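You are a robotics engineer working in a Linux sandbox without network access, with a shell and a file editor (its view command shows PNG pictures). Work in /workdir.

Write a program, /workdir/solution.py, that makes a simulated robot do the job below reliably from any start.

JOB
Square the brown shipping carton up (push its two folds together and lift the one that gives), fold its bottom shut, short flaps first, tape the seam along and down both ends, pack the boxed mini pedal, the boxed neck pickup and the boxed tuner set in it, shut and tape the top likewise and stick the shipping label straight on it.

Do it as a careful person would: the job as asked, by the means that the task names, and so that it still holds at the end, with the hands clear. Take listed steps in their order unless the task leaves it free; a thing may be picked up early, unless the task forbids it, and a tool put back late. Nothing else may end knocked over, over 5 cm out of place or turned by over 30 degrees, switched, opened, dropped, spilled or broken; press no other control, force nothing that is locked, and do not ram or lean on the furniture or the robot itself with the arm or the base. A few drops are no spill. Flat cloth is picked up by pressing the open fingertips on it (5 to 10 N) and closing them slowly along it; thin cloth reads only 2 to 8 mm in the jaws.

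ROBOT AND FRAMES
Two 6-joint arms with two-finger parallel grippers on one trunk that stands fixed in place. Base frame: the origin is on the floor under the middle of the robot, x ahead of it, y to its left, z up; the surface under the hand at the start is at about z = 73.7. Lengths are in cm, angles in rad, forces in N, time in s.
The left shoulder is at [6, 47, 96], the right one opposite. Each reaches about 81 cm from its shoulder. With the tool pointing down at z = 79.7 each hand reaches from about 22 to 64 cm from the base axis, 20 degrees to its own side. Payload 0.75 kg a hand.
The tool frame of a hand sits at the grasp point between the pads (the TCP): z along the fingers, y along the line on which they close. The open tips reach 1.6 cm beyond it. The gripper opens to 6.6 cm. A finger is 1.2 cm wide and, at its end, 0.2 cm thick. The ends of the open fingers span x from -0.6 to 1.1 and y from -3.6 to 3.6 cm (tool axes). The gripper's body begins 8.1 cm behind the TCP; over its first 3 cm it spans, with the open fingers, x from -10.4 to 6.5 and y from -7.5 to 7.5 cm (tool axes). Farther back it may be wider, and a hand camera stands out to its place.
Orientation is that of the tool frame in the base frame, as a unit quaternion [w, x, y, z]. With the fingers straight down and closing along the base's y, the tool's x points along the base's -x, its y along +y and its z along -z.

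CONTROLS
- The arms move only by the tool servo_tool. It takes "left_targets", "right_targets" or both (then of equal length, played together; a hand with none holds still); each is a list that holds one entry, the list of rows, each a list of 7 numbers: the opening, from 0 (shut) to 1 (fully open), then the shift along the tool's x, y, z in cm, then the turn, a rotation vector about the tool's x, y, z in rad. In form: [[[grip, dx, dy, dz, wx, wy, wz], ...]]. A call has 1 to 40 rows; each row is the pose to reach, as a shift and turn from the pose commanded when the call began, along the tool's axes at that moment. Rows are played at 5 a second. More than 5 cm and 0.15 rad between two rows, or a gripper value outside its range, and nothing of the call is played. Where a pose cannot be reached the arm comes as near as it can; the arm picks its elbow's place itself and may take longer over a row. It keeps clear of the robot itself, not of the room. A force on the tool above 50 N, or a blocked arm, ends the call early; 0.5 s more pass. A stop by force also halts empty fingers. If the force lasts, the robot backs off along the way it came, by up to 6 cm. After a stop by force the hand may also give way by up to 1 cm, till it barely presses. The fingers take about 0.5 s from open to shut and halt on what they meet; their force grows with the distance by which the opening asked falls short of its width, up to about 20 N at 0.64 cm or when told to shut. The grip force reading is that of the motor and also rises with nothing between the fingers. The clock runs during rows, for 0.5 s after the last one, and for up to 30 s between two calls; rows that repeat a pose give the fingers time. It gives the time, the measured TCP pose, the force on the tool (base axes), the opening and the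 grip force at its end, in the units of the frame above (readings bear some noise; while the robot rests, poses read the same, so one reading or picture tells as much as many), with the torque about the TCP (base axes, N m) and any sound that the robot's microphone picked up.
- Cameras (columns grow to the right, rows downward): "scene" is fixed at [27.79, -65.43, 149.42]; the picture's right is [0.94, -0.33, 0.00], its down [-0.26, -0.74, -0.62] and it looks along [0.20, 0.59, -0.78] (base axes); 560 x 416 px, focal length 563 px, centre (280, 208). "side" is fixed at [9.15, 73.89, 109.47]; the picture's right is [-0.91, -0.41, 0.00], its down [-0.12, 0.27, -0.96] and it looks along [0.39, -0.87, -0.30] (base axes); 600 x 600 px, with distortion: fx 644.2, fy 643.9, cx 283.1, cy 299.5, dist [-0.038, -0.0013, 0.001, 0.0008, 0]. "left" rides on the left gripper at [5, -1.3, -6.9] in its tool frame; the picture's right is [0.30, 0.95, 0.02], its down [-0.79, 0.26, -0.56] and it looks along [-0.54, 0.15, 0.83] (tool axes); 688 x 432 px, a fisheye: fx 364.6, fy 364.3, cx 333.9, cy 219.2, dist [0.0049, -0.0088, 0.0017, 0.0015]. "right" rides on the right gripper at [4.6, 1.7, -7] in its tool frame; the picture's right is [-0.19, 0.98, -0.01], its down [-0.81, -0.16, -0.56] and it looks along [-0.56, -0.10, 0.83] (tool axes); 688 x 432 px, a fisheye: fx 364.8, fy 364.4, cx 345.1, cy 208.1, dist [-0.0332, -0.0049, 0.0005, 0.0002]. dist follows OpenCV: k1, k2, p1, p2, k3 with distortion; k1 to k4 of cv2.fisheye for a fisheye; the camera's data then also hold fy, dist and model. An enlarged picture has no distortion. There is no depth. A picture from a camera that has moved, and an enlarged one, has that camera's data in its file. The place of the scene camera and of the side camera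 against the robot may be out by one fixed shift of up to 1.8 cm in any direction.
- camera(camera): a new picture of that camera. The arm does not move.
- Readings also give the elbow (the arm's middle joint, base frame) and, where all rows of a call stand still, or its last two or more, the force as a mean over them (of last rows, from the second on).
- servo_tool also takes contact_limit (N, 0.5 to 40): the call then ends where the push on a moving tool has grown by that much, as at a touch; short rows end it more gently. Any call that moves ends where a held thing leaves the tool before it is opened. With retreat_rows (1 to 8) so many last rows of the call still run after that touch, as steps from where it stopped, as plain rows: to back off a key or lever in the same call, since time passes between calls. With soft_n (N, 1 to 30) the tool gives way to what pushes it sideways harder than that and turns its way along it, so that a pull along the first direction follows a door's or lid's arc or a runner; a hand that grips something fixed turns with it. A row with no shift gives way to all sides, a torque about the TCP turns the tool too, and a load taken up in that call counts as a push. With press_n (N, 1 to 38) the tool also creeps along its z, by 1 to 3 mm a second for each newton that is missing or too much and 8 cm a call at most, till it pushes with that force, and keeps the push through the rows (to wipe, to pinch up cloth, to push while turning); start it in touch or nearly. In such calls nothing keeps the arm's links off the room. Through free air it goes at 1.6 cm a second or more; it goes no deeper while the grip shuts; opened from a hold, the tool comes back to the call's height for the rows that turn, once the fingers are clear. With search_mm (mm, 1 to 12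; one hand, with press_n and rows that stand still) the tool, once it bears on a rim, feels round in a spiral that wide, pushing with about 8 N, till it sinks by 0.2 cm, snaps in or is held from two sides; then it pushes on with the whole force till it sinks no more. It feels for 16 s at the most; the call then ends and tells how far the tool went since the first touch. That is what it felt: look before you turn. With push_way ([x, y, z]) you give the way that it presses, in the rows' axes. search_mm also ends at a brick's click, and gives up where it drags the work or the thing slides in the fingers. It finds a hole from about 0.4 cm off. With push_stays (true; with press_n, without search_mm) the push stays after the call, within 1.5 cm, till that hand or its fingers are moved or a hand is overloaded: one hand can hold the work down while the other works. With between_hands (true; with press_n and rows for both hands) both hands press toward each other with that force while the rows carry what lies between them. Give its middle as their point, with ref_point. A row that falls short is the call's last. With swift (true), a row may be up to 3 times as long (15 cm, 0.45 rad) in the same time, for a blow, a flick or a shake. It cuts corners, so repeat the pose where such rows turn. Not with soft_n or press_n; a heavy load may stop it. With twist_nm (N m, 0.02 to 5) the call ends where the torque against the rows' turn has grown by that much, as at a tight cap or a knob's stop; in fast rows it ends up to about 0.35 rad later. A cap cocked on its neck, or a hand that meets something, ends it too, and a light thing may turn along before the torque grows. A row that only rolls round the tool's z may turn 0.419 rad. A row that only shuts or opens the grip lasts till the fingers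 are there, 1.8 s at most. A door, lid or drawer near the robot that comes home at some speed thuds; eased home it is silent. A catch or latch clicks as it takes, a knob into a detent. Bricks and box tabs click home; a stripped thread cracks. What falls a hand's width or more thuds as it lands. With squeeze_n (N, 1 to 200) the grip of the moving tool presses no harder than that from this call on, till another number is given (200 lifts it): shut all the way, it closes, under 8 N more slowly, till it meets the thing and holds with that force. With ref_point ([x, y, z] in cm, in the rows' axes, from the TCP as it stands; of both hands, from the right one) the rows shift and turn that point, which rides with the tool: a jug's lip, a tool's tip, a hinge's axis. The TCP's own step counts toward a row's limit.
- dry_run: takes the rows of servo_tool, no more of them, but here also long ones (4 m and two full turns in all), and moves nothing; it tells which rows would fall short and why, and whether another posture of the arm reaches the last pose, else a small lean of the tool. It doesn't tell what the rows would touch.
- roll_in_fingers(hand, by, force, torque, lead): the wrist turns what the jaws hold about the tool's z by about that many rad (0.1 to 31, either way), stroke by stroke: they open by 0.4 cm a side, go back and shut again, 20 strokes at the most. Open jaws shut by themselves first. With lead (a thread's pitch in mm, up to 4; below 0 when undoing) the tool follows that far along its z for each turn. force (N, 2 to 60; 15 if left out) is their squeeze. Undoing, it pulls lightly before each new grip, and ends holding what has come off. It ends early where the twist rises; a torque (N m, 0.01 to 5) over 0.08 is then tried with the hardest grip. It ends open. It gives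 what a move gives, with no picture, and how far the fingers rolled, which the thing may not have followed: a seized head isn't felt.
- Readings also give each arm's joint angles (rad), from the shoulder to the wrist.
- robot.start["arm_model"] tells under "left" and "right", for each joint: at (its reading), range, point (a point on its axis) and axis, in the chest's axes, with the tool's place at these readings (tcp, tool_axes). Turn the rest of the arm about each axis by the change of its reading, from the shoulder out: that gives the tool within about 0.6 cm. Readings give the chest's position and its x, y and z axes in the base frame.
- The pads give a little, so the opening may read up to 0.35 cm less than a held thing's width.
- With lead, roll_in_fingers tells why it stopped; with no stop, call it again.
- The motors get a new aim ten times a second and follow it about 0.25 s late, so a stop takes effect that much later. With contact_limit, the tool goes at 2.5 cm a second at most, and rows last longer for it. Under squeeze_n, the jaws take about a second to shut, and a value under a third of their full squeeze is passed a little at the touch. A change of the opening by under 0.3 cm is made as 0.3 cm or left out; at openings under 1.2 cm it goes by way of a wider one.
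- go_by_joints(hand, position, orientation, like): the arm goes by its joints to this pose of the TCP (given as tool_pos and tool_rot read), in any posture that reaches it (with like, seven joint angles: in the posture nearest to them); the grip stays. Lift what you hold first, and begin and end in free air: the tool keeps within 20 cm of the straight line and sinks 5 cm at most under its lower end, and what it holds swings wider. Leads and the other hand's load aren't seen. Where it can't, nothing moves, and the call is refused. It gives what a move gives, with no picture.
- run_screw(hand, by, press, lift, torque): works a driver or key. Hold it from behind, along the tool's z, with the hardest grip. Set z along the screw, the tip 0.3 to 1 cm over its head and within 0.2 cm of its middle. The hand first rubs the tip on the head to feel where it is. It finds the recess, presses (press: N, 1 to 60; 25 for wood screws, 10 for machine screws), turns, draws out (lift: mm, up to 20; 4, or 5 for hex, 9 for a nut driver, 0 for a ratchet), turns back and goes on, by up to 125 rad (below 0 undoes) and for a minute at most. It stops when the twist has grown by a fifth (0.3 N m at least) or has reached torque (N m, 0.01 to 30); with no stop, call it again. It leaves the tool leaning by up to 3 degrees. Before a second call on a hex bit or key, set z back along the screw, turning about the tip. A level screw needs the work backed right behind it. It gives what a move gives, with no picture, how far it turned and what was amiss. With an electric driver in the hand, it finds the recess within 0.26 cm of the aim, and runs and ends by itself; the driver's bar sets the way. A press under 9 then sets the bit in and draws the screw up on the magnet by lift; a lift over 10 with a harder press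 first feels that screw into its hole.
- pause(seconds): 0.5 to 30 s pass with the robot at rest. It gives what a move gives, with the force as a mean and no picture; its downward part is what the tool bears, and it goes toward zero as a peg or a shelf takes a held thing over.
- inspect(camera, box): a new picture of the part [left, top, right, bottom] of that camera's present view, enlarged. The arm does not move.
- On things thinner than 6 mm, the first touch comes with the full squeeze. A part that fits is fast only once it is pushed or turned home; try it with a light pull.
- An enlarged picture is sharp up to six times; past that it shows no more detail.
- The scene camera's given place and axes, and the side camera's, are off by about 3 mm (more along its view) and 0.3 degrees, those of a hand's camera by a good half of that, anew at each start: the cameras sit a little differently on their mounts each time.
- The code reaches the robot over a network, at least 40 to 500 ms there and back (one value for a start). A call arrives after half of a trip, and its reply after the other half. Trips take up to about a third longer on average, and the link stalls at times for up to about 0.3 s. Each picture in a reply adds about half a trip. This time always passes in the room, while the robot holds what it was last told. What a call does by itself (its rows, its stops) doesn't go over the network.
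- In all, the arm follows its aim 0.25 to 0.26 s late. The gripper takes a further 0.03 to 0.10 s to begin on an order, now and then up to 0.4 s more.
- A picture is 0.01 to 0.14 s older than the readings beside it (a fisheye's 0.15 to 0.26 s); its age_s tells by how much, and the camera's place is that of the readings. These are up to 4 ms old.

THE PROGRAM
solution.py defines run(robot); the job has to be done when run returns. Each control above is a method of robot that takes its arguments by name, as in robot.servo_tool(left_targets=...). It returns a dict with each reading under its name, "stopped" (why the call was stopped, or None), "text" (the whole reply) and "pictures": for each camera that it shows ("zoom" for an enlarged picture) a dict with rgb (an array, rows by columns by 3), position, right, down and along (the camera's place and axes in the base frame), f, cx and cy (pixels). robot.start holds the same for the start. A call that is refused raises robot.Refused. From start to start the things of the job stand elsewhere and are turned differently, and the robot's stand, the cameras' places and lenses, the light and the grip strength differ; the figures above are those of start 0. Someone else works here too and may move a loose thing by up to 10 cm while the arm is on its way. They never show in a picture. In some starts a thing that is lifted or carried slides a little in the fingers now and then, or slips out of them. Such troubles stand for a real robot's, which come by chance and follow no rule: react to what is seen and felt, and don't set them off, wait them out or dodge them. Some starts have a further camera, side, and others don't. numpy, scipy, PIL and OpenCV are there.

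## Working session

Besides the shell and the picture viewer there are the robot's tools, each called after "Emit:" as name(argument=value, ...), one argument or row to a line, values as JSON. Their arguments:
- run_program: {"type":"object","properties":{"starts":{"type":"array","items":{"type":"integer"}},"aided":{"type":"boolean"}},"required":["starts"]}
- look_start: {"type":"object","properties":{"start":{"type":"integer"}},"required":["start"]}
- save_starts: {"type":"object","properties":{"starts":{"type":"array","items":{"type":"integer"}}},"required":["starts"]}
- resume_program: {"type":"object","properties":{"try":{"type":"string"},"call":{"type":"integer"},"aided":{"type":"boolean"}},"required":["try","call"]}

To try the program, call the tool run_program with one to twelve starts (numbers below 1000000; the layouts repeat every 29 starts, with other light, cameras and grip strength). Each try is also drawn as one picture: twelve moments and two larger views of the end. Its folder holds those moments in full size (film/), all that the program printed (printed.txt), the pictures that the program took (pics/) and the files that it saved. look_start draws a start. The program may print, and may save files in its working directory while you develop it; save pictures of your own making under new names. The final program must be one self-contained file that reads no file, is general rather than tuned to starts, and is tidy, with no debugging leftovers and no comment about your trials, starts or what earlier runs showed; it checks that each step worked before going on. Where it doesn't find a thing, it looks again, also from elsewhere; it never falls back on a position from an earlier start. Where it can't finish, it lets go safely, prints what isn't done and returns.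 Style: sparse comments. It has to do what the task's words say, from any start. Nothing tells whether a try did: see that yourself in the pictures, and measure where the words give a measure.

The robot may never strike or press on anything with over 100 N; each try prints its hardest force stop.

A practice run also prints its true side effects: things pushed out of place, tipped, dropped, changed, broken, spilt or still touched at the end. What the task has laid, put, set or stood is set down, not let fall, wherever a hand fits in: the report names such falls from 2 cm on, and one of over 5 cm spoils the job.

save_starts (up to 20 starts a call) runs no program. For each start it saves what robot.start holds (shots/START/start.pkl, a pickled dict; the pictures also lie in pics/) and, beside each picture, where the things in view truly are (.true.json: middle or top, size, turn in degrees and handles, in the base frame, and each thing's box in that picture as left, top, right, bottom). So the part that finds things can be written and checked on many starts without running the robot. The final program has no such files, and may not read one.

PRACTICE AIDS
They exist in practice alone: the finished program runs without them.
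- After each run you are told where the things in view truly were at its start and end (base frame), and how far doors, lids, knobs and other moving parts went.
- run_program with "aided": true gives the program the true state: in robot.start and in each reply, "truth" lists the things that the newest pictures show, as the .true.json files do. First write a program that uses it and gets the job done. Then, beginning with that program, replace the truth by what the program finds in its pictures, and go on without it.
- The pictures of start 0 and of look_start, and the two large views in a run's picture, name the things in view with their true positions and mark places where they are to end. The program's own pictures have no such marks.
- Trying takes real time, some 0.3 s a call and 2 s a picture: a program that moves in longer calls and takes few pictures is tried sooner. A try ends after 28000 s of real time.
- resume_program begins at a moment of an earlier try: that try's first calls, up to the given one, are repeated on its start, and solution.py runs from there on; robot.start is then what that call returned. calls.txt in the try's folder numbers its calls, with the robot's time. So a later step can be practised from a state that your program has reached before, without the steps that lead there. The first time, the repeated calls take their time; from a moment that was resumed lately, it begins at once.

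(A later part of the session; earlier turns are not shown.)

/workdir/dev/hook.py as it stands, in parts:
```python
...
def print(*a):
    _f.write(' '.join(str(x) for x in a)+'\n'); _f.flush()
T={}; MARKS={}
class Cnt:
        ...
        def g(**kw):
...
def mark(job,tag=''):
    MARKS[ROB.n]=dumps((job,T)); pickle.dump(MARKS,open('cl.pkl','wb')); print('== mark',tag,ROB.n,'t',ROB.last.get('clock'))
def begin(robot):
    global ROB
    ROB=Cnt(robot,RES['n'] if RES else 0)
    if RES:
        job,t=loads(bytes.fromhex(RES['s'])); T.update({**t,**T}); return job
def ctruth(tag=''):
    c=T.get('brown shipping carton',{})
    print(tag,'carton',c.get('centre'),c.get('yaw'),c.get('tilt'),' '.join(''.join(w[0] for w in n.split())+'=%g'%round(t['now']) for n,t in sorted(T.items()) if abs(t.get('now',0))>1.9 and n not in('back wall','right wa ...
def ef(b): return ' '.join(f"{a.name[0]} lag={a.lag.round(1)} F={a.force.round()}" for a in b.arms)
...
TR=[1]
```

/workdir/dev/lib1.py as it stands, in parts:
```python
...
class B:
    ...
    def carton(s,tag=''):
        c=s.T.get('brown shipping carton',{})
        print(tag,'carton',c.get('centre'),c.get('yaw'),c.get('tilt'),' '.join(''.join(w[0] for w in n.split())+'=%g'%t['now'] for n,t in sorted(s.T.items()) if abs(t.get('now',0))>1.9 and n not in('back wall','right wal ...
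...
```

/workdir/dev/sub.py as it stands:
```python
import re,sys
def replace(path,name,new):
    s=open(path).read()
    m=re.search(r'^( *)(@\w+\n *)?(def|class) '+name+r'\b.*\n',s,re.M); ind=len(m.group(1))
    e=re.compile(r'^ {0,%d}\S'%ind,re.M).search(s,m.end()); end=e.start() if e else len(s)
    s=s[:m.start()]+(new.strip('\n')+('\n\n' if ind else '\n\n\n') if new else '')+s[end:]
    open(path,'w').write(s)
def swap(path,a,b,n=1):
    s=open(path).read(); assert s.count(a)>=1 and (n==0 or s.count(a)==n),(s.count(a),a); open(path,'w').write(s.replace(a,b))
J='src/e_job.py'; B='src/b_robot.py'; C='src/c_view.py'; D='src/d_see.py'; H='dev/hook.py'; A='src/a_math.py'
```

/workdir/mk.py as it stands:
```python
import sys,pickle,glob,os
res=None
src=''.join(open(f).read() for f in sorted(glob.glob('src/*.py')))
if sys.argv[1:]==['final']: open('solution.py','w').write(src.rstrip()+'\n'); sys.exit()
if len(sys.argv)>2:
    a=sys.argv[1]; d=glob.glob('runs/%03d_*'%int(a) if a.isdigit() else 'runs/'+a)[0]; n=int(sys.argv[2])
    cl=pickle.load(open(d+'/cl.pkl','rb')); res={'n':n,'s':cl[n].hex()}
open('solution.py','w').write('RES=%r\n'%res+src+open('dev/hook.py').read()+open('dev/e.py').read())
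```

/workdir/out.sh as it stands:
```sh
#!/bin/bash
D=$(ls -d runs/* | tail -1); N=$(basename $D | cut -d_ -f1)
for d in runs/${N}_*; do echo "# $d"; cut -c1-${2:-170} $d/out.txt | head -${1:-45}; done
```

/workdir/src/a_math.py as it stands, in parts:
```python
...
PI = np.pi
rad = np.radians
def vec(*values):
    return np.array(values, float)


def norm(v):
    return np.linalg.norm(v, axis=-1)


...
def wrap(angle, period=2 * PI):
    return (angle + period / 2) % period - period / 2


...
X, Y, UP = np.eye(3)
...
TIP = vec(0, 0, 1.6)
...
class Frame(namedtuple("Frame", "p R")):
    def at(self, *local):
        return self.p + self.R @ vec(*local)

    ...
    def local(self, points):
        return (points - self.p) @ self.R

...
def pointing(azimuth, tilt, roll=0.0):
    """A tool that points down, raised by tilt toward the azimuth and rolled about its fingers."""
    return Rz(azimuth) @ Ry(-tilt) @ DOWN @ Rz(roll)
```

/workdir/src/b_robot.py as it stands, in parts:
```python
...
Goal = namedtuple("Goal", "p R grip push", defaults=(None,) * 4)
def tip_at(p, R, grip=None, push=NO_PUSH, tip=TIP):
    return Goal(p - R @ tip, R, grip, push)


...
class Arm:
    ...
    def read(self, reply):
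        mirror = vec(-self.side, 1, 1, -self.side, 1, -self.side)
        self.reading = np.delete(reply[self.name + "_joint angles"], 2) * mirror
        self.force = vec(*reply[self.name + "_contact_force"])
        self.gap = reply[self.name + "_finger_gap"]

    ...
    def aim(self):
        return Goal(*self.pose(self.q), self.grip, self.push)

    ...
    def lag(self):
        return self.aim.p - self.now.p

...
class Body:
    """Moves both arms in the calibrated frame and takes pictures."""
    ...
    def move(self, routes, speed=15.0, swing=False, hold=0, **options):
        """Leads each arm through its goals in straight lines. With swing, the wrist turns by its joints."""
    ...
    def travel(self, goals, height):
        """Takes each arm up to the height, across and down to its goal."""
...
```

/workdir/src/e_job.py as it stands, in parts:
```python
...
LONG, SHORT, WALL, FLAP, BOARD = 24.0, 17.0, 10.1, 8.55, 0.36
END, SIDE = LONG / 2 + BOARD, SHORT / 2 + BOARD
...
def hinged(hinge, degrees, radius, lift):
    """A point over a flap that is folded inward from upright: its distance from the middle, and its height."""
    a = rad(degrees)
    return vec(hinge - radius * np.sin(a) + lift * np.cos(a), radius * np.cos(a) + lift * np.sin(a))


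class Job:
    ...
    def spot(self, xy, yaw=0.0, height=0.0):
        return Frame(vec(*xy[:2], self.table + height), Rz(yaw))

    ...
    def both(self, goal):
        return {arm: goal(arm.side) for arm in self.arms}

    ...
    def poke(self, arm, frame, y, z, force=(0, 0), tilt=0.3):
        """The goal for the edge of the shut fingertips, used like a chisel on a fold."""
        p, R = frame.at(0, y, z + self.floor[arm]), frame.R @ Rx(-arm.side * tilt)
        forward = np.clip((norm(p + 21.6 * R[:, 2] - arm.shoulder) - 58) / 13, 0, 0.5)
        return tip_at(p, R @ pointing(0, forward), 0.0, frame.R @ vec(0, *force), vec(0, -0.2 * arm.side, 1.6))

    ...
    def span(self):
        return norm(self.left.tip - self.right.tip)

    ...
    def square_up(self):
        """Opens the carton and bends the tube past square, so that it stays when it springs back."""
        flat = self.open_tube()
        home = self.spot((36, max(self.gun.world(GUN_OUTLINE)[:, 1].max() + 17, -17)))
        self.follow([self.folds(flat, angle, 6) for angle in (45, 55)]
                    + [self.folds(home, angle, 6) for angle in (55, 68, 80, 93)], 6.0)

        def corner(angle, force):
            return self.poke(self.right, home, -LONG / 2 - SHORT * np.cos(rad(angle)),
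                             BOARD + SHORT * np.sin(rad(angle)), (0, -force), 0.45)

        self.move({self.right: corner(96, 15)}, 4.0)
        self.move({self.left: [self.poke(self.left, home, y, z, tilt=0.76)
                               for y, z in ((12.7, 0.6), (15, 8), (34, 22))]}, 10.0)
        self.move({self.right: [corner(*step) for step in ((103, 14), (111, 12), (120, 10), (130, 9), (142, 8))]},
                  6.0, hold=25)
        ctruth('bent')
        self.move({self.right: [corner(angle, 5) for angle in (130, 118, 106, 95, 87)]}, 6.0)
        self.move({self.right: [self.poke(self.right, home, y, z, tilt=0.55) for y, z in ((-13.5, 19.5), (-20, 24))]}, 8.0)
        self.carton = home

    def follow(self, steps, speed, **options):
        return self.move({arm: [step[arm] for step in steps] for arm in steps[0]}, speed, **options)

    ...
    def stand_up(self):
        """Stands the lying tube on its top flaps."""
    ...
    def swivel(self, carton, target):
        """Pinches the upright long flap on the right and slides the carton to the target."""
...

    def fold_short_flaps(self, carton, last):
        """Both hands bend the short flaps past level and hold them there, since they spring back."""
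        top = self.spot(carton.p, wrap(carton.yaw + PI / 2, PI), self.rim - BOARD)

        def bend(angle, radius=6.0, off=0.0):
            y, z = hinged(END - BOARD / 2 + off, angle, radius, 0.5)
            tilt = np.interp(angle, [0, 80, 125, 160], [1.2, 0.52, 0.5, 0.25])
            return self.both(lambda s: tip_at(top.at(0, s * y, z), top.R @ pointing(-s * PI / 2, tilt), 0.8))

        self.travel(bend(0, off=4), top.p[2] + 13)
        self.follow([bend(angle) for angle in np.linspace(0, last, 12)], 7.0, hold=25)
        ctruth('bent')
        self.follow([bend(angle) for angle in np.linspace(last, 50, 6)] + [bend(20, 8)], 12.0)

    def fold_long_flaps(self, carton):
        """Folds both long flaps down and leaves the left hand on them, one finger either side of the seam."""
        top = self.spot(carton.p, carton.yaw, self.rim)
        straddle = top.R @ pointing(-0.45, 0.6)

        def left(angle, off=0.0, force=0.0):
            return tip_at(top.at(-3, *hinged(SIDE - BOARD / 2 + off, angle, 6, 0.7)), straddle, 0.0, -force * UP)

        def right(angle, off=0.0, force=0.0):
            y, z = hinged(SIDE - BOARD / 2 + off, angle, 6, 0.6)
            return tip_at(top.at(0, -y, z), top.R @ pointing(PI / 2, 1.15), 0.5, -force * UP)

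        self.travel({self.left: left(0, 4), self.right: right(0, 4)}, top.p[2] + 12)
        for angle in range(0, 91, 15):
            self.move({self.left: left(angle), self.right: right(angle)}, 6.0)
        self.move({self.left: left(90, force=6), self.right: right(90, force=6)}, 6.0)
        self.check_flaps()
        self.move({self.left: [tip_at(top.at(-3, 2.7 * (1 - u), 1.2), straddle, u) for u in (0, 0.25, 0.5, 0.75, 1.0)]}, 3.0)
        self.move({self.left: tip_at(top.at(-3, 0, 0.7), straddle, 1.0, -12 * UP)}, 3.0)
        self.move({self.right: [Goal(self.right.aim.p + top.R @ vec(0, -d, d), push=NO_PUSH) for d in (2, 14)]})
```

Emit:
run_program(
  starts=[2,16,7,14,17],
  aided=true,
)

```text
start 2: the program ran to its end; ended at 193 s after 113 calls; force stops 1, the hardest at 50 N; side effects: ship box is still touched; ship box front bottom is still touched; picture: runs/056_start2/film.png
truly, at the start (base frame, cm): brown shipping carton middle [42.6, -10.9, 73.9], turned -100.0 degrees; boxed mini pedal middle [33.5, 19.7, 75.9], turned -99.0 degrees; brown shipping carton inside top [38.2, -10.1, 82.6], turned -100.0 degrees; boxed neck pickup middle [50.5, 23.7, 75.6], turned 85.0 degrees; boxed tuner set middle [41.8, 20.6, 75.7], turned 70.0 degrees; shipping label middle [61.8, 20.1, 81.3], turned -74.0 degrees; brown shipping carton left bottom flap middle [34.3, -5.8, 74.6], turned to 0.0 degrees (shut 90.0, open 0.0); brown shipping carton front bottom flap middle [33.3, -9.2, 73.9], turned to 0.0 degrees (shut 90.0, open 0.0); brown shipping carton left wall middle [43.2, -7.4, 74.6], turned to 2.0 degrees (shut 90.0, open 0.0); brown shipping carton back bottom flap middle [30.3, -25.9, 74.9], turned to 0.0 degrees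 (shut 90.0, open 0.0); brown shipping carton right bottom flap middle [30.0, -29.4, 74.2], turned to -0.0 degrees (shut 90.0, open 0.0); brown shipping carton back wall middle [39.5, -27.6, 74.9], turned to 178.0 degrees (shut 90.0, open 0.0); brown shipping carton left top flap middle [52.0, -9.1, 74.6], turned to 0.0 degrees (shut 90.0, open 0.0); brown shipping carton front top flap middle [51.8, -12.6, 73.9], turned to 0.0 degrees (shut 90.0, open 0.0); power lead middle [42.6, 35.1, 74.0]; brown shipping carton right wall middle [38.9, -31.1, 74.2], turned to 2.0 degrees (shut 90.0, open 0.0)
truly, at the end (base frame, cm): brown shipping carton middle [48.8, -34.2, 100.9], turned 37.0 degrees; boxed mini pedal middle [33.5, 19.7, 75.9], turned -99.0 degrees; brown shipping carton inside top [43.2, -26.6, 103.5], turned 37.0 degrees; boxed neck pickup middle [50.5, 23.7, 75.6], turned 85.0 degrees; boxed tuner set middle [41.8, 20.6, 75.7], turned 70.0 degrees; shipping label middle [61.8, 20.1, 81.3], turned -74.0 degrees; brown shipping carton front bottom flap middle [47.8, -32.5, 110.1], turned to 0.5 degrees (shut 90.0, open 0.0); brown shipping carton left bottom flap middle [36.6, -31.1, 106.0], turned to 61.5 degrees (shut 90.0, open 0.0); brown shipping carton front top flap middle [49.7, -35.8, 91.7], turned to 1.2 degrees (shut 90.0, open 0.0); brown shipping carton right bottom flap middle [49.7, -21.6, 103.4], turned to 90.9 degrees (shut 90.0, open 0.0); brown shipping carton left wall middle [34.2, -34.5, 99.5], turned to 87.7 degrees (shut 90.0, open 0.0); brown shipping carton back wall middle [39.1, -20.2, 97.4], turned to 92.3 degrees (shut 90.0, open 0.0); brown shipping carton back top flap middle [40.0, -21.8, 88.2], turned to -1.0 degrees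 (shut 90.0, open 0.0); brown shipping carton right wall middle [53.7, -19.9, 98.8], turned to 87.7 degrees (shut 90.0, open 0.0); brown shipping carton back bottom flap middle [38.2, -18.6, 106.6], turned to 1.4 degrees (shut 90.0, open 0.0); brown shipping carton left top flap middle [35.0, -36.1, 90.7], turned to -0.0 degrees (shut 90.0, open 0.0)
truly, parts that move: brown shipping carton left bottom flap turns from 90 (shut) to 0 (open) degrees: 0 at the start, 0 to 105.3 on the way, 61.5 at the end; brown shipping carton front bottom flap turns from 90 (shut) to 0 (open) degrees: 0 at the start, 0 to 1.9 on the way, 0.5 at the end; brown shipping carton left wall turns from 90 (shut) to 0 (open) degrees: 2 at the start, 2 to 135 on the way, 87.7 at the end; brown shipping carton back bottom flap turns from 90 (shut) to 0 (open) degrees: 0 at the start, 0 to 9.4 on the way, 1.4 at the end; brown shipping carton right bottom flap turns from 90 (shut) to 0 (open) degrees: -0 at the start, -0 to 152.7 on the way, 90.9 at the end; brown shipping carton back wall turns from 90 (shut) to 0 (open) degrees: 178 at the start, 45 to 178 on the way, 92.3 at the end; brown shipping carton left top flap turns from 90 (shut) to 0 (open) degrees: 0 at the start, 0 to 0 on the way, -0 at the end; brown shipping carton front top flap turns from 90 (shut) to 0 (open) degrees: 0 at the start, 0 to 7.8 on the way, 1.2 at the end

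start 16: the program ran to its end; ended at 252 s after 146 calls; force stops 0; side effects: ship box back bottom is still touched; ship box front bottom is still touched; picture: runs/056_start16/film.png
truly, at the start (base frame, cm): brown shipping carton middle [48.5, -3.5, 74.3], turned -94.0 degrees; boxed mini pedal middle [33.9, 14.0, 76.2], turned -121.0 degrees; brown shipping carton inside top [44.0, -3.1, 83.0], turned -94.0 degrees; boxed neck pickup middle [47.1, 17.4, 75.9], turned -112.0 degrees; boxed tuner set middle [55.6, 18.4, 76.0], turned -101.0 degrees; shipping label middle [67.7, 13.5, 81.6], turned -100.0 degrees; brown shipping carton left bottom flap middle [39.8, 0.7, 75.0], turned to 0.0 degrees (shut 90.0, open 0.0); brown shipping carton back bottom flap middle [37.9, -19.7, 75.3], turned to 0.0 degrees (shut 90.0, open 0.0); brown shipping carton front bottom flap middle [39.1, -2.8, 74.3], turned to 0.0 degrees (shut 90.0, open 0.0); power lead middle [46.6, 38.5, 74.4]; brown shipping carton right bottom flap middle [38.0, -23.2, 74.6], turned to -0.0 degrees (shut 90.0, open 0.0); brown shipping carton left wall middle [48.7, 0.0, 75.0], turned to 2.0 degrees (shut 90.0, open 0.0); power plug middle [53.2, 36.2, 74.7], turned -78.0 degrees; patch lead middle [44.6, 42.5, 74.7]; brown shipping carton back wall middle [47.2, -20.4, 75.3], turned to 178.0 degrees (shut 90.0, open 0.0); brown shipping carton right wall middle [47.0, -23.9, 74.6], turned to 2.0 degrees (shut 90.0, open 0.0)
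truly, at the end (base frame, cm): brown shipping carton middle [40.2, -17.4, 87.6], turned -1.0 degrees; boxed mini pedal middle [33.4, 17.9, 76.2], turned 0.0 degrees; brown shipping carton inside top [40.4, -8.8, 92.1], turned -1.0 degrees; boxed neck pickup middle [45.7, 22.1, 75.9], turned -90.0 degrees; boxed tuner set middle [33.3, 25.9, 76.0], turned 0.0 degrees; shipping label middle [67.7, 13.5, 81.6], turned -100.0 degrees; brown shipping carton back bottom flap middle [40.9, -4.4, 92.8], turned to 90.2 degrees (shut 90.0, open 0.0); brown shipping carton left bottom flap middle [32.7, -8.8, 92.2], turned to 91.6 degrees (shut 90.0, open 0.0); brown shipping carton front bottom flap middle [40.3, -13.2, 92.7], turned to 90.3 degrees (shut 90.0, open 0.0); brown shipping carton back wall middle [41.0, -0.1, 87.8], turned to 91.7 degrees (shut 90.0, open 0.0); brown shipping carton left wall middle [28.4, -8.5, 87.7], turned to 88.3 degrees (shut 90.0, open 0.0); brown shipping carton right bottom flap middle [48.5, -8.8, 92.3], turned to 91.0 degrees (shut 90.0, open 0.0); brown shipping carton right wall middle [52.8, -9.0, 87.7], turned to 88.3 degrees (shut 90.0, open 0.0); brown shipping carton left top flap middle [28.4, -8.4, 78.7], turned to 0.0 degrees (shut 90.0, open 0.0); brown shipping carton back top flap middle [41.0, 0.2, 78.4], turned to -2.8 degrees (shut 90.0, open 0.0); brown shipping carton front top flap middle [40.2, -16.4, 78.3], turned to 12.5 degrees (shut 90.0, open 0.0)
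truly, parts that move: brown shipping carton left bottom flap turns from 90 (shut) to 0 (open) degrees: 0 at the start, 0 to 153.5 on the way, 91.6 at the end; brown shipping carton back bottom flap turns from 90 (shut) to 0 (open) degrees: 0 at the start, 0 to 90.3 on the way, 90.2 at the end; brown shipping carton front bottom flap turns from 90 (shut) to 0 (open) degrees: 0 at the start, -1 to 90.4 on the way, 90.3 at the end; brown shipping carton right bottom flap turns from 90 (shut) to 0 (open) degrees: -0 at the start, -0 to 152.7 on the way, 91 at the end; brown shipping carton left wall turns from 90 (shut) to 0 (open) degrees: 2 at the start, 2 to 135 on the way, 88.3 at the end; brown shipping carton back wall turns from 90 (shut) to 0 (open) degrees: 178 at the start, 45 to 178 on the way, 91.7 at the end; brown shipping carton right wall turns from 90 (shut) to 0 (open) degrees: 2 at the start, 2 to 135 on the way, 88.3 at the end; brown shipping carton back top flap turns from 90 (shut) to 0 (open) degrees: 0 at the start, -3.4 to 1.3 on the way, -2.8 at the end

start 7: the program ran to its end; ended at 254 s after 140 calls; force stops 0; side effects: none; picture: runs/056_start7/film.png
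truly, at the start (base frame, cm): brown shipping carton middle [42.2, 1.3, 74.8], turned -84.0 degrees; boxed mini pedal middle [37.8, 21.4, 76.8], turned 126.0 degrees; brown shipping carton inside top [37.8, 0.9, 83.5], turned -84.0 degrees; boxed neck pickup middle [39.3, 31.8, 76.5], turned -31.0 degrees; boxed tuner set middle [27.2, 24.8, 76.6], turned 110.0 degrees; shipping label middle [56.7, 27.4, 82.2], turned -84.0 degrees; brown shipping carton front bottom flap middle [32.9, 0.4, 74.8], turned to 0.0 degrees (shut 90.0, open 0.0); brown shipping carton left bottom flap middle [32.9, 3.9, 75.5], turned to 0.0 degrees (shut 90.0, open 0.0); brown shipping carton back bottom flap middle [34.5, -16.5, 75.8], turned to 0.0 degrees (shut 90.0, open 0.0); brown shipping carton back wall middle [43.8, -15.6, 75.8], turned to 178.0 degrees (shut 90.0, open 0.0); brown shipping carton left wall middle [41.9, 4.8, 75.5], turned to 2.0 degrees (shut 90.0, open 0.0); brown shipping carton right bottom flap middle [35.2, -20.0, 75.1], turned to -0.0 degrees (shut 90.0, open 0.0); brown shipping carton right wall middle [44.2, -19.1, 75.1], turned to 2.0 degrees (shut 90.0, open 0.0); power plug middle [43.4, 40.9, 75.2], turned -95.0 degrees; brown shipping carton front top flap middle [51.5, 2.2, 74.8], turned to 0.0 degrees (shut 90.0, open 0.0); brown shipping carton left top flap middle [50.8, 5.7, 75.5], turned to 0.0 degrees (shut 90.0, open 0.0)
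truly, at the end (base frame, cm): brown shipping carton middle [45.4, -28.9, 88.3], turned 5.0 degrees; boxed mini pedal middle [44.2, 39.5, 77.7], turned 136.0 degrees; brown shipping carton inside top [44.6, -20.3, 92.8], turned 5.0 degrees; boxed neck pickup middle [39.3, 31.8, 76.5], turned -31.0 degrees; boxed tuner set middle [27.0, 24.8, 76.6], turned 110.0 degrees; shipping label middle [56.7, 27.4, 82.2], turned -84.0 degrees; brown shipping carton front bottom flap middle [45.4, -28.9, 97.7], turned to 0.5 degrees (shut 90.0, open 0.0); brown shipping carton back bottom flap middle [44.4, -11.6, 97.7], turned to 1.0 degrees (shut 90.0, open 0.0); brown shipping carton back wall middle [44.4, -11.6, 88.3], turned to 92.3 degrees (shut 90.0, open 0.0); brown shipping carton left bottom flap middle [36.6, -21.2, 95.0], turned to 62.4 degrees (shut 90.0, open 0.0); brown shipping carton left wall middle [32.8, -21.4, 88.3], turned to 87.7 degrees (shut 90.0, open 0.0); brown shipping carton back top flap middle [44.4, -11.6, 78.9], turned to 1.2 degrees (shut 90.0, open 0.0); brown shipping carton right bottom flap middle [52.7, -19.3, 93.0], turned to 90.3 degrees (shut 90.0, open 0.0); brown shipping carton left top flap middle [32.8, -21.4, 79.3], turned to 0.0 degrees (shut 90.0, open 0.0); brown shipping carton right wall middle [57.0, -19.1, 88.3], turned to 87.7 degrees (shut 90.0, open 0.0); brown shipping carton right top flap middle [57.0, -19.1, 79.3], turned to -0.0 degrees (shut 90.0, open 0.0)
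truly, parts that move: brown shipping carton front bottom flap turns from 90 (shut) to 0 (open) degrees: 0 at the start, -0.9 to 7.3 on the way, 0.5 at the end; brown shipping carton left bottom flap turns from 90 (shut) to 0 (open) degrees: 0 at the start, 0 to 107.5 on the way, 62.4 at the end; brown shipping carton back bottom flap turns from 90 (shut) to 0 (open) degrees: 0 at the start, 0 to 9.8 on the way, 1 at the end; brown shipping carton back wall turns from 90 (shut) to 0 (open) degrees: 178 at the start, 45 to 178 on the way, 92.3 at the end; brown shipping carton left wall turns from 90 (shut) to 0 (open) degrees: 2 at the start, 2 to 135 on the way, 87.7 at the end; brown shipping carton right bottom flap turns from 90 (shut) to 0 (open) degrees: -0 at the start, -0 to 151.8 on the way, 90.3 at the end; brown shipping carton right wall turns from 90 (shut) to 0 (open) degrees: 2 at the start, 2 to 135 on the way, 87.7 at the end; brown shipping carton front top flap turns from 90 (shut) to 0 (open) degrees: 0 at the start, 0 to 1.3 on the way, 1.3 at the end

start 14: the program ran to its end; ended at 397 s after 212 calls; force stops 2, the hardest at 50 N; side effects: none; picture: runs/056_start14/film.png
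truly, at the start (base frame, cm): brown shipping carton middle [44.8, -11.0, 74.2], turned -71.0 degrees; boxed mini pedal middle [30.3, 27.1, 76.1], turned 102.0 degrees; brown shipping carton inside top [40.6, -12.4, 82.8], turned -71.0 degrees; boxed neck pickup middle [41.3, 17.6, 75.8], turned -89.0 degrees; boxed tuner set middle [31.8, 7.5, 75.9], turned -101.0 degrees; shipping label middle [51.9, 20.9, 81.5], turned -85.0 degrees; brown shipping carton left bottom flap middle [35.2, -10.5, 74.9], turned to 0.0 degrees (shut 90.0, open 0.0); brown shipping carton front bottom flap middle [35.9, -14.0, 74.2], turned to 0.0 degrees (shut 90.0, open 0.0); brown shipping carton left wall middle [43.7, -7.7, 74.9], turned to 2.0 degrees (shut 90.0, open 0.0); brown shipping carton back bottom flap middle [41.3, -30.1, 75.2], turned to 0.0 degrees (shut 90.0, open 0.0); label feeder middle [54.5, 21.2, 77.7], turned -85.0 degrees; brown shipping carton back wall middle [50.2, -27.1, 75.2], turned to 178.0 degrees (shut 90.0, open 0.0); brown shipping carton left top flap middle [52.2, -4.8, 74.9], turned to 0.0 degrees (shut 90.0, open 0.0); brown shipping carton right bottom flap middle [42.8, -33.3, 74.5], turned to -0.0 degrees (shut 90.0, open 0.0); brown shipping carton front top flap middle [53.7, -8.0, 74.2], turned to 0.0 degrees (shut 90.0, open 0.0); power plug middle [38.9, 39.2, 74.6], turned -126.0 degrees
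truly, at the end (base frame, cm): brown shipping carton middle [49.4, -29.9, 87.6], turned 32.0 degrees; boxed mini pedal middle [30.3, 27.1, 76.1], turned 102.0 degrees; brown shipping carton inside top [44.9, -22.6, 92.1], turned 32.0 degrees; boxed neck pickup middle [40.3, 26.1, 75.8], turned -90.0 degrees; boxed tuner set middle [40.4, 35.8, 76.4], turned 0.0 degrees; shipping label middle [51.9, 20.9, 81.5], turned -85.0 degrees; brown shipping carton front bottom flap middle [49.4, -29.9, 97.0], turned to 0.6 degrees (shut 90.0, open 0.0); brown shipping carton back wall middle [40.8, -14.8, 87.6], turned to 92.3 degrees (shut 90.0, open 0.0); brown shipping carton back bottom flap middle [40.9, -14.9, 97.0], turned to 1.2 degrees (shut 90.0, open 0.0); brown shipping carton left bottom flap middle [38.1, -26.9, 94.3], turned to 62.6 degrees (shut 90.0, open 0.0); brown shipping carton back top flap middle [40.9, -14.9, 78.3], turned to 1.3 degrees (shut 90.0, open 0.0); brown shipping carton right bottom flap middle [51.7, -18.1, 92.3], turned to 90.7 degrees (shut 90.0, open 0.0); brown shipping carton right wall middle [55.5, -15.9, 87.6], turned to 87.7 degrees (shut 90.0, open 0.0); brown shipping carton left wall middle [34.8, -28.8, 87.6], turned to 87.7 degrees (shut 90.0, open 0.0); brown shipping carton right top flap middle [55.5, -15.9, 78.6], turned to 0.0 degrees (shut 90.0, open 0.0); brown shipping carton left top flap middle [34.8, -28.8, 78.6], turned to 0.0 degrees (shut 90.0, open 0.0)
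truly, parts that move: brown shipping carton left bottom flap turns from 90 (shut) to 0 (open) degrees: 0 at the start, 0 to 106.7 on the way, 62.6 at the end; brown shipping carton front bottom flap turns from 90 (shut) to 0 (open) degrees: 0 at the start, -0.6 to 2.4 on the way, 0.6 at the end; brown shipping carton left wall turns from 90 (shut) to 0 (open) degrees: 2 at the start, 2 to 135 on the way, 87.7 at the end; brown shipping carton back bottom flap turns from 90 (shut) to 0 (open) degrees: 0 at the start, 0 to 9.9 on the way, 1.2 at the end; brown shipping carton back wall turns from 90 (shut) to 0 (open) degrees: 178 at the start, 45 to 178 on the way, 92.3 at the end; brown shipping carton left top flap turns from 90 (shut) to 0 (open) degrees: 0 at the start, 0 to 0 on the way, 0 at the end; brown shipping carton right bottom flap turns from 90 (shut) to 0 (open) degrees: -0 at the start, -0 to 151.8 on the way, 90.7 at the end; brown shipping carton front top flap turns from 90 (shut) to 0 (open) degrees: 0 at the start, 0 to 13.3 on the way, 7.4 at the end

start 17: the program ran to its end; ended at 275 s after 169 calls; force stops 1, the hardest at 50 N; side effects: ship box back bottom is still touched; ship box front bottom is still touched; picture: runs/056_start17/film.png
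truly, at the start (base frame, cm): brown shipping carton middle [45.4, -8.5, 74.3], turned -87.0 degrees; boxed mini pedal middle [44.4, 16.1, 76.2], turned -87.0 degrees; brown shipping carton inside top [40.9, -8.8, 83.0], turned -87.0 degrees; boxed neck pickup middle [26.6, 3.3, 75.9], turned 68.0 degrees; boxed tuner set middle [30.3, 17.2, 76.0], turned 96.0 degrees; shipping label middle [57.5, 13.7, 81.6], turned -52.0 degrees; brown shipping carton front bottom flap middle [36.0, -9.0, 74.3], turned to 0.0 degrees (shut 90.0, open 0.0); brown shipping carton left bottom flap middle [36.2, -5.5, 75.0], turned to 0.0 degrees (shut 90.0, open 0.0); brown shipping carton back bottom flap middle [36.9, -26.0, 75.3], turned to 0.0 degrees (shut 90.0, open 0.0); power plug middle [34.2, 30.4, 74.7], turned -139.0 degrees; brown shipping carton right bottom flap middle [37.5, -29.5, 74.6], turned to -0.0 degrees (shut 90.0, open 0.0); brown shipping carton left wall middle [45.2, -5.0, 75.0], turned to 2.0 degrees (shut 90.0, open 0.0); brown shipping carton back wall middle [46.3, -25.5, 75.3], turned to 178.0 degrees (shut 90.0, open 0.0); brown shipping carton right wall middle [46.5, -29.0, 74.6], turned to 2.0 degrees (shut 90.0, open 0.0); label feeder middle [59.5, 15.3, 77.9], turned -52.0 degrees; power lead middle [25.5, 38.8, 74.4]
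truly, at the end (base frame, cm): brown shipping carton middle [38.1, -22.2, 87.8], turned -8.0 degrees; boxed mini pedal middle [41.8, 20.0, 76.2], turned -44.0 degrees; brown shipping carton inside top [39.3, -13.6, 92.2], turned -8.0 degrees; boxed neck pickup middle [47.6, 26.0, 75.9], turned 136.0 degrees; boxed tuner set middle [34.3, 32.2, 76.9], turned 90.0 degrees; shipping label middle [57.5, 13.7, 81.6], turned -52.0 degrees; brown shipping carton front bottom flap middle [38.7, -17.9, 93.1], turned to 86.2 degrees (shut 90.0, open 0.0); brown shipping carton back bottom flap middle [39.3, -9.1, 93.9], turned to 76.2 degrees (shut 90.0, open 0.0); brown shipping carton left bottom flap middle [31.2, -12.3, 92.4], turned to 91.0 degrees (shut 90.0, open 0.0); brown shipping carton right bottom flap middle [46.8, -14.9, 92.5], turned to 89.7 degrees (shut 90.0, open 0.0); brown shipping carton back wall middle [39.9, -4.9, 87.8], turned to 87.9 degrees (shut 90.0, open 0.0); brown shipping carton left wall middle [27.0, -11.8, 87.8], turned to 92.1 degrees (shut 90.0, open 0.0); brown shipping carton right wall middle [51.1, -15.3, 87.8], turned to 92.1 degrees (shut 90.0, open 0.0); brown shipping carton front top flap middle [38.1, -21.9, 78.4], turned to 3.8 degrees (shut 90.0, open 0.0); brown shipping carton back top flap middle [39.9, -4.9, 78.4], turned to -0.1 degrees (shut 90.0, open 0.0); brown shipping carton left top flap middle [27.0, -11.8, 78.8], turned to -0.0 degrees (shut 90.0, open 0.0)
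truly, parts that move: brown shipping carton front bottom flap turns from 90 (shut) to 0 (open) degrees: 0 at the start, -0.3 to 90.8 on the way, 86.2 at the end; brown shipping carton left bottom flap turns from 90 (shut) to 0 (open) degrees: 0 at the start, 0 to 152.4 on the way, 91 at the end; brown shipping carton back bottom flap turns from 90 (shut) to 0 (open) degrees: 0 at the start, -0.4 to 90.3 on the way, 76.2 at the end; brown shipping carton right bottom flap turns from 90 (shut) to 0 (open) degrees: -0 at the start, -0 to 150 on the way, 89.7 at the end; brown shipping carton left wall turns from 90 (shut) to 0 (open) degrees: 2 at the start, 2 to 135 on the way, 92.1 at the end; brown shipping carton back wall turns from 90 (shut) to 0 (open) degrees: 178 at the start, 45 to 178 on the way, 87.9 at the end; brown shipping carton right wall turns from 90 (shut) to 0 (open) degrees: 2 at the start, 2 to 135 on the way, 92.1 at the end; brown shipping carton left top flap turns from 90 (shut) to 0 (open) degrees: 0 at the start, 0 to 0 on the way, -0 at the end
```

```bash
cd /workdir; ./out.sh 30 170
```

```text
# runs/056_start14
== mark survey 27 t 34.3
[36.  2. 74.] -0.15
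== mark clear 62 t 103.6
{'mini pedal': ([30.0, 27.0], [30.3, 27.1, 76.1]), 'neck pickup': ([40.0, 26.0], [40.3, 26.1, 75.8]), 'tuner set': ([40.0, 36.0], [40.4, 35.8, 76.4])}
  CLIP 63 left 1.1 [-0.94  0.98  0.31 -0.03  1.76  0.25]
seat 78 False 42.23 [0.0, 0.0]
  CLIP 80 left 1.1 [-0.94  0.98  0.31 -0.03  1.76  0.25]
seat 102 False 43.16 [-0.31, 0.21]
  CLIP 104 left 1.1 [-0.94  0.98  0.31 -0.03  1.76  0.25]
seat 126 False 43.15 [-0.3, 0.28]
  CLIP 128 left 1.1 [-0.94  0.98  0.31 -0.03  1.76  0.25]
seat 143 True 41.42 [-0.35, 0.11]
bent carton [37.0, -16.1, 74.2] -91.0 0 lw=135
== mark square 155 t 273.5
lying carton [36.7, -17.2, 74.2] -91.0 0 lw=88
== mark stand 165 t 297.7
open carton [31.9, -5.9, 87.6] -89.0 90 lw=88
bent carton [31.8, -6.0, 87.6] -88.0 90 bbf=4 lbf=107 lw=88 rbf=152
== mark short 175 t 327.8
half carton [31.6, -6.4, 87.6] -88.0 90 lbf=63 lw=88 rbf=94
== mark swivel 187 t 353.8
half carton [40.2, -15.2, 87.6] -1.0 90 lbf=63 lw=88 rbf=92
  STOP 198 stopped in row 2 (right hand): the arm was blocked (hand on something outside); the commanded pose is now the 
  STOP 201 stopped in row 8 (left hand): the force on the tool passed its limit at 50 N (the readings are from after the 
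  STOP 204 stopped in row 8 (right hand): the arm was blocked (hand on something outside); the commanded pose is now the 
  STOP 207 stopped in row 9 (left hand): the force on the tool passed its limit at 50 N (the readings are from after the 
long carton [44.7, -16.2, 87.6] 2.0 88 bbf=8 ftf=6 lbf=63 lw=88 rbf=91
l lag=[-0.1 -0.1  0. ] F=[-4.  6. -2.] r lag=[0. 0. 0.] F=[-3. -1. -1.]
 carton [49.4, -29.9, 87.6] 32.0 90 ftf=7 lbf=63 lw=88 rbf=91
== mark long 212 t 396.5
# runs/056_start16
== mark survey 27 t 25.9
[36.  -6.  74.1] 0.0
== mark clear 68 t 100.8
{'mini pedal': ([34.0, 18.0], [33.4, 17.9, 76.2]), 'neck pickup': ([46.0, 22.0], [45.7, 22.1, 75.9]), 'tuner set': ([34.0, 26.0], [33.3, 25.9, 76.0])}
seat 85 True 41.3 [-0.21, 0.06]
bent carton [37.5, -16.3, 74.3] -91.0 0 lw=135
== mark square 97 t 158.5
lying carton [36.6, -17.7, 74.3] -90.0 0 lw=88
== mark stand 107 t 179.6
open carton [31.1, -6.3, 87.8] -90.0 90 lw=90
bent carton [30.8, -6.4, 87.8] -89.0 90 lbf=154 lw=90 rbf=153
== mark short 117 t 206.3
half carton [30.9, -6.4, 87.8] -89.0 90 lbf=92 lw=90 rbf=91
== mark swivel 129 t 229.4
half carton [39.5, -15.5, 87.8] -1.0 90 lbf=92 lw=88 rbf=91
long carton [40.2, -15.5, 87.8] -1.0 90 bbf=90 fbf=90 lbf=92 lw=88 rbf=91
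l lag=[-1.  -0.4  0. ] F=[ 5. -3.  9.] r lag=[-0.2 -0.1 -0.3] F=[-2. -0. 13.]
 carton [40.2, -17.4, 87.6] -1.0 89 bbf=90 btf=-3 fbf=90 ftf=12 lbf=92 lw=88 rbf=91
== mark long 146 t 252.0
# runs/056_start17
== mark survey 27 t 25.8
[36.  -1.  74.1] 0.0
== mark clear 68 t 91.2
{'mini pedal': ([42.0, 20.0], [41.8, 20.0, 76.2]), 'neck pickup': ([48.0, 26.0], [47.6, 26.0, 75.9]), 'tuner set': ([34.0, 32.0], [34.3, 32.2, 76.9])}
seat 87 False 42.31 [-0.88, 0.28]
seat 107 True 41.27 [-0.38, 0.19]
bent carton [37.1, -15.8, 74.3] -91.0 0 lw=135
== mark square 119 t 181.2
lying carton [35.9, -19.0, 74.3] -90.0 0 lw=90
== mark stand 129 t 202.3
open carton [31.4, -6.1, 87.8] -89.0 90 lw=89
bent carton [30.7, -6.5, 87.8] -88.0 90 ftf=3 lbf=152 lw=88 rbf=150
== mark short 139 t 229.2
half carton [31.0, -6.5, 87.8] -88.0 90 lbf=91 lw=88 rbf=90
== mark swivel 151 t 252.0
half carton [39.4, -15.1, 87.8] 0.0 90 lbf=91 lw=88 rbf=89
long carton [41.8, -15.1, 87.7] 3.0 90 bbf=90 fbf=90 ftf=6 lbf=91 lw=90 rbf=91
l lag=[-1.1 -0.6 -0.1] F=[ 3. -2. 10.] r lag=[-0.2 -0.2 -0.6] F=[-3. -2. 13.]
  STOP 168 stopped in row 6 (right hand): the force on the tool passed its limit at 50 N (the readings are from after the
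 carton [38.1, -22.2, 87.8] -8.0 90 bbf=76 fbf=86 ftf=4 lbf=91 lw=92 rbf=90
== mark long 169 t 275.2
# runs/056_start2
== mark survey 27 t 25.0
[36.  -8.  73.8] 0.0
== mark clear 27 t 25.0
{'mini pedal': ([34.0, 20.0], [33.5, 19.7, 75.9]), 'neck pickup': ([50.0, 24.0], [50.5, 23.7, 75.6]), 'tuner set': ([42.0, 21.0], [41.8, 20.6, 75.7])}
seat 43 True 41.35 [-0.16, -0.08]
bent carton [36.9, -15.5, 73.9] -93.0 0 lw=135
== mark square 55 t 86.3
lying carton [35.8, -17.0, 73.9] -93.0 0 lw=90
== mark stand 65 t 106.8
open carton [31.7, -5.8, 87.4] -90.0 90 lw=90
bent carton [31.9, -5.2, 87.4] -90.0 90 bbf=4 lbf=105 lw=88 rbf=153
== mark short 75 t 133.2
half carton [31.1, -6.7, 87.4] -87.0 90 lbf=62 lw=88 rbf=93
== mark swivel 87 t 155.1
half carton [40.4, -14.7, 87.4] -1.0 90 lbf=62 lw=88 rbf=91
  STOP 98 stopped in row 2 (right hand): the arm was blocked (hand on something outside); the commanded pose is now the 
  STOP 101 stopped in row 8 (right hand): the arm was blocked (hand on something outside); the commanded pose is now the 
  STOP 104 stopped in row 9 (left hand): the force on the tool passed its limit at 50 N (the readings are from after the 
  STOP 107 stopped in row 9 (right hand): the arm was blocked (hand on something outside); the commanded pose is now the 
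long carton [47.8, -14.9, 87.4] 0.0 90 bbf=8 lbf=62 lw=88 rbf=91
l lag=[-0.1 -0.1  0. ] F=[-4.  8. -2.] r lag=[-0.1  0.1  0. ] F=[ 1.  0. -1.]
  STOP 110 stopped in row 25 (right hand): the arm was blocked (hand on something outside); the commanded pose is now the
 carton [48.8, -34.2, 100.9] 36.0 102 lbf=62 lw=88 rbf=91
== mark long 113 t 192.5
# runs/056_start7
== mark survey 27 t 30.8
[36.   1.  74.7] 0.0
  STOP 35 stopped in row 5 (left hand): the held thing left the tool; the commanded pose is now the measured one
== mark clear 53 t 77.4
{'mini pedal': ([44.0, 40.0], [44.2, 39.5, 77.7]), 'neck pickup': ([39.0, 32.0], [39.3, 31.8, 76.5]), 'tuner set': ([27.0, 25.0], [27.0, 24.8, 76.6])}
seat 71 True 41.36 [-0.26, -0.28]
bent carton [36.4, -11.8, 74.8] -91.0 0 lw=135
== mark square 83 t 140.0
lying carton [35.3, -18.9, 74.8] -90.0 0 lw=90
== mark stand 93 t 162.4
open carton [31.0, -5.8, 88.3] -89.0 90 lw=88
bent carton [30.5, -5.6, 88.3] -88.0 90 bbf=5 lbf=108 lw=88 rbf=152
== mark short 103 t 190.9
half carton [30.3, -7.5, 88.3] -86.0 90 lbf=63 lw=90 rbf=91
== mark swivel 115 t 213.3
half carton [40.2, -14.8, 88.3] 0.0 90 lbf=63 lw=88 rbf=91
  STOP 126 stopped in row 2 (right hand): the arm was blocked (hand on something outside); the commanded pose is now the 
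  STOP 129 stopped in row 8 (right hand): the arm was blocked (hand on something outside); the commanded pose is now the 
  STOP 132 stopped in row 9 (right hand): the arm was blocked (hand on something outside); the commanded pose is now the 
  STOP 135 stopped in row 9 (right hand): the arm was blocked (hand on something outside); the commanded pose is now the 
long carton [47.8, -14.8, 88.3] 1.0 90 bbf=8 lbf=63 lw=88 rbf=91
l lag=[-0.2 -0.2  0. ] F=[-2.  5. -2.] r lag=[-0.   0.1  0. ] F=[ 1. -2. -1.]
 carton [45.4, -28.9, 88.3] 5.0 90 lbf=62 lw=88 rbf=90
== mark long 140 t 253.7
```

View /workdir/runs/056_start2/film.png

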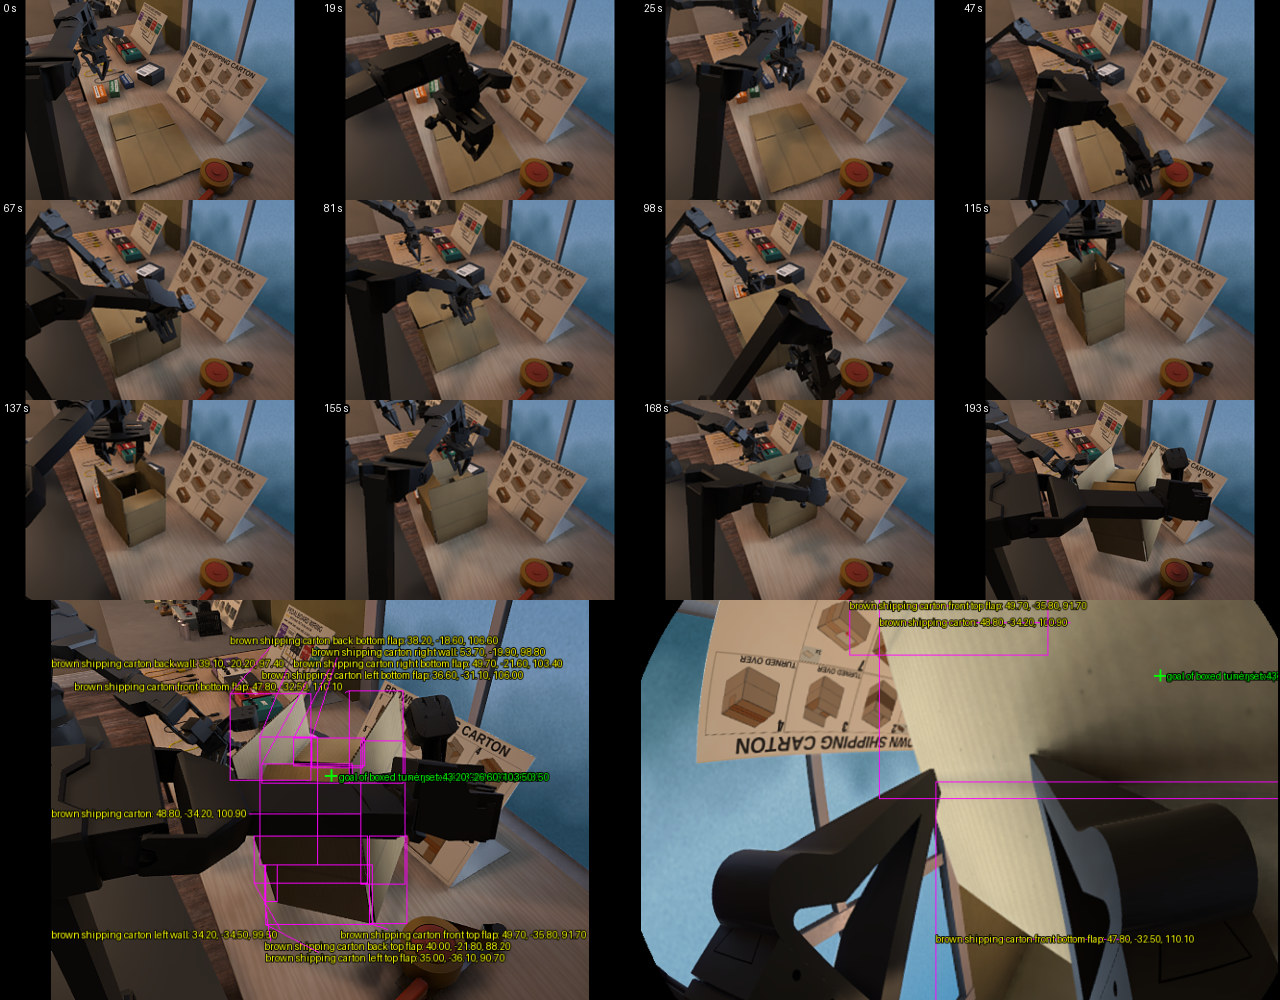

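```bash
cd /workdir && python3 - <<'E'
exec(open('dev/sub.py').read())
swap(J,'(130, 9), (142, 8))','(128, 9), (135, 9))')
swap(J,'''        ctruth('bent')
        self.move({self.right: [corner(angle, 5)''','''        self.move({self.right: [corner(angle, 5)''')
swap(J,'- 58) / 13, 0, 0.5)','- 56.5) / 13, 0, 0.4)')
replace(J,'fold_short_flaps','''
    def fold_short_flaps(self, carton):
        """Both hands bend the short flaps far past level and hold them there, since they spring back."""
        top = self.spot(carton.p, wrap(carton.yaw + PI / 2, PI), self.rim - BOARD)
        aside = dict.fromkeys(self.arms, 0.0)

        def bend(angle, force=0.0, off=0.0):
            y, z = hinged(END - BOARD / 2 + off, angle, 6, 0.5)
            tilt = np.interp(angle, [0, 80, 125, 160], [1.2, 0.52, 0.5, 0.25])
            return {arm: tip_at(top.at(aside[arm], arm.side * y, z), top.R @ pointing(-arm.side * PI / 2, tilt), 0.55,
                                -force * top.R @ vec(0, arm.side * np.cos(rad(angle)), np.sin(rad(angle))))
                    for arm in self.arms}

        self.travel(bend(0, off=4), top.p[2] + 13)
        self.follow([bend(0)] + [bend(angle, 2.5) for angle in (15, 30, 45, 60, 72)], 7.0)
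        aside = {arm: arm.lag @ top.R[:, 0] for arm in self.arms}
        self.follow([bend(angle, 3) for angle in (80, 95, 110, 125)], 6.0)
        ctruth('125'); print(aside.values(), ef(self.body))
        if max(norm(arm.lag) for arm in self.arms) < 1.3:
            self.follow([bend(angle, 3) for angle in (140, 155)], 6.0, hold=25)
            ctruth('bent')
            self.follow([bend(angle) for angle in (140, 125)], 10.0)
        self.follow([bend(angle) for angle in (105, 85, 60)] + [bend(30, off=2)], 10.0)
''')
replace(J,'fold_long_flaps','''
    def fold_long_flaps(self, carton):
        """Folds both long flaps down and leaves the left hand on them, one finger either side of the seam."""
        top = self.spot(carton.p, carton.yaw, self.rim)
        straddle = top.R @ pointing(-0.45, 0.6)

        def bend(angle, force=0.0, off=0.0):
            y, z = hinged(SIDE - BOARD / 2 + off, angle, 6, np.interp(angle, [0, 90], [0.5, 0.9]))
            return self.both(lambda s: tip_at(
                top.at(-3 * (s > 0), s * y, z), straddle if s > 0 else top.R @ pointing(PI / 2, 1.1), 0.5 * (s < 0),
                -force * top.R @ vec(0, s * np.cos(rad(angle)), np.sin(rad(angle)))))

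        self.travel(bend(0, off=4), top.p[2] + 12)
        for angles in ((0, 15), (30,), (45, 60, 75, 88)):
            self.follow([bend(angle, 4 * (angle > 0)) for angle in angles], 6.0)
            ctruth(angles); print(ef(self.body))
            if self.span() > norm(self.left.aim.p - self.right.aim.p + (self.left.aim.R - self.right.aim.R) @ TIP) + 2:
                self.move(bend(0, off=4), 6.0)
                return False
        self.move({self.left: [tip_at(top.at(-3, 2.7 * (1 - u), 1.2), straddle, u, -3 * UP)
                               for u in np.linspace(0, 1, 5)]}, 3.0)
        ctruth('open'); print(ef(self.body))
        self.move({self.left: tip_at(top.at(-3, 0, 0.8), straddle, 1.0, -10 * UP), self.right: bend(85)[self.right]}, 3.0)
        ctruth('press'); print(ef(self.body))
        self.move({self.right: Goal(self.right.aim.p + top.R @ vec(0, -14, 14))})
        return True
''')
E
cat > dev/e.py <<'E'
def run(robot):
  try:
    j=begin(robot)
    f=j.seat_on_folds; g=Body.play
    def play(s,*a,**k):
        r=g(s,*a,**k)
        if TR[0]: print(ROB.n,[(j.carton.local(a.tip).round(2).tolist(),a.lag.round(1).tolist()) for a in j.arms])
        return r
    Body.play=play; TR[0]=0; cnt=[1]
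    def seat(*a): TR[0]=cnt[0]; cnt[0]=0; r=f(*a); TR[0]=0; print('seat',ROB.n,r,round(j.span(),2),[round(float(x),2) for x in j.floor.values()]); return r
    Job.seat_on_folds=lambda s,*a:seat(*a)
    j.square_up(); mark(j,'square'); assert T['left wall']['now']>70
    j.stand_up(); mark(j,'stand'); assert T['left wall']['now']>75
    j.fold_short_flaps(j.see_carton('open')); mark(j,'short'); assert T['left bottom flap']['now']>83
    c=j.see_carton('half'); j.swivel(j.spot(c.p,wrap(c.yaw+PI/2,PI)-PI/2),j.spot(j.HOME,-.25)); mark(j,'swivel')
    c=j.see_carton('half'); j.fold_long_flaps(j.spot(c.p,wrap(c.yaw,PI))); ctruth(); mark(j,'long')
  except Exception: print(traceback.format_exc()[-200:])
E
python3 mk.py 056_start14 62
```

```text
(no output)
```

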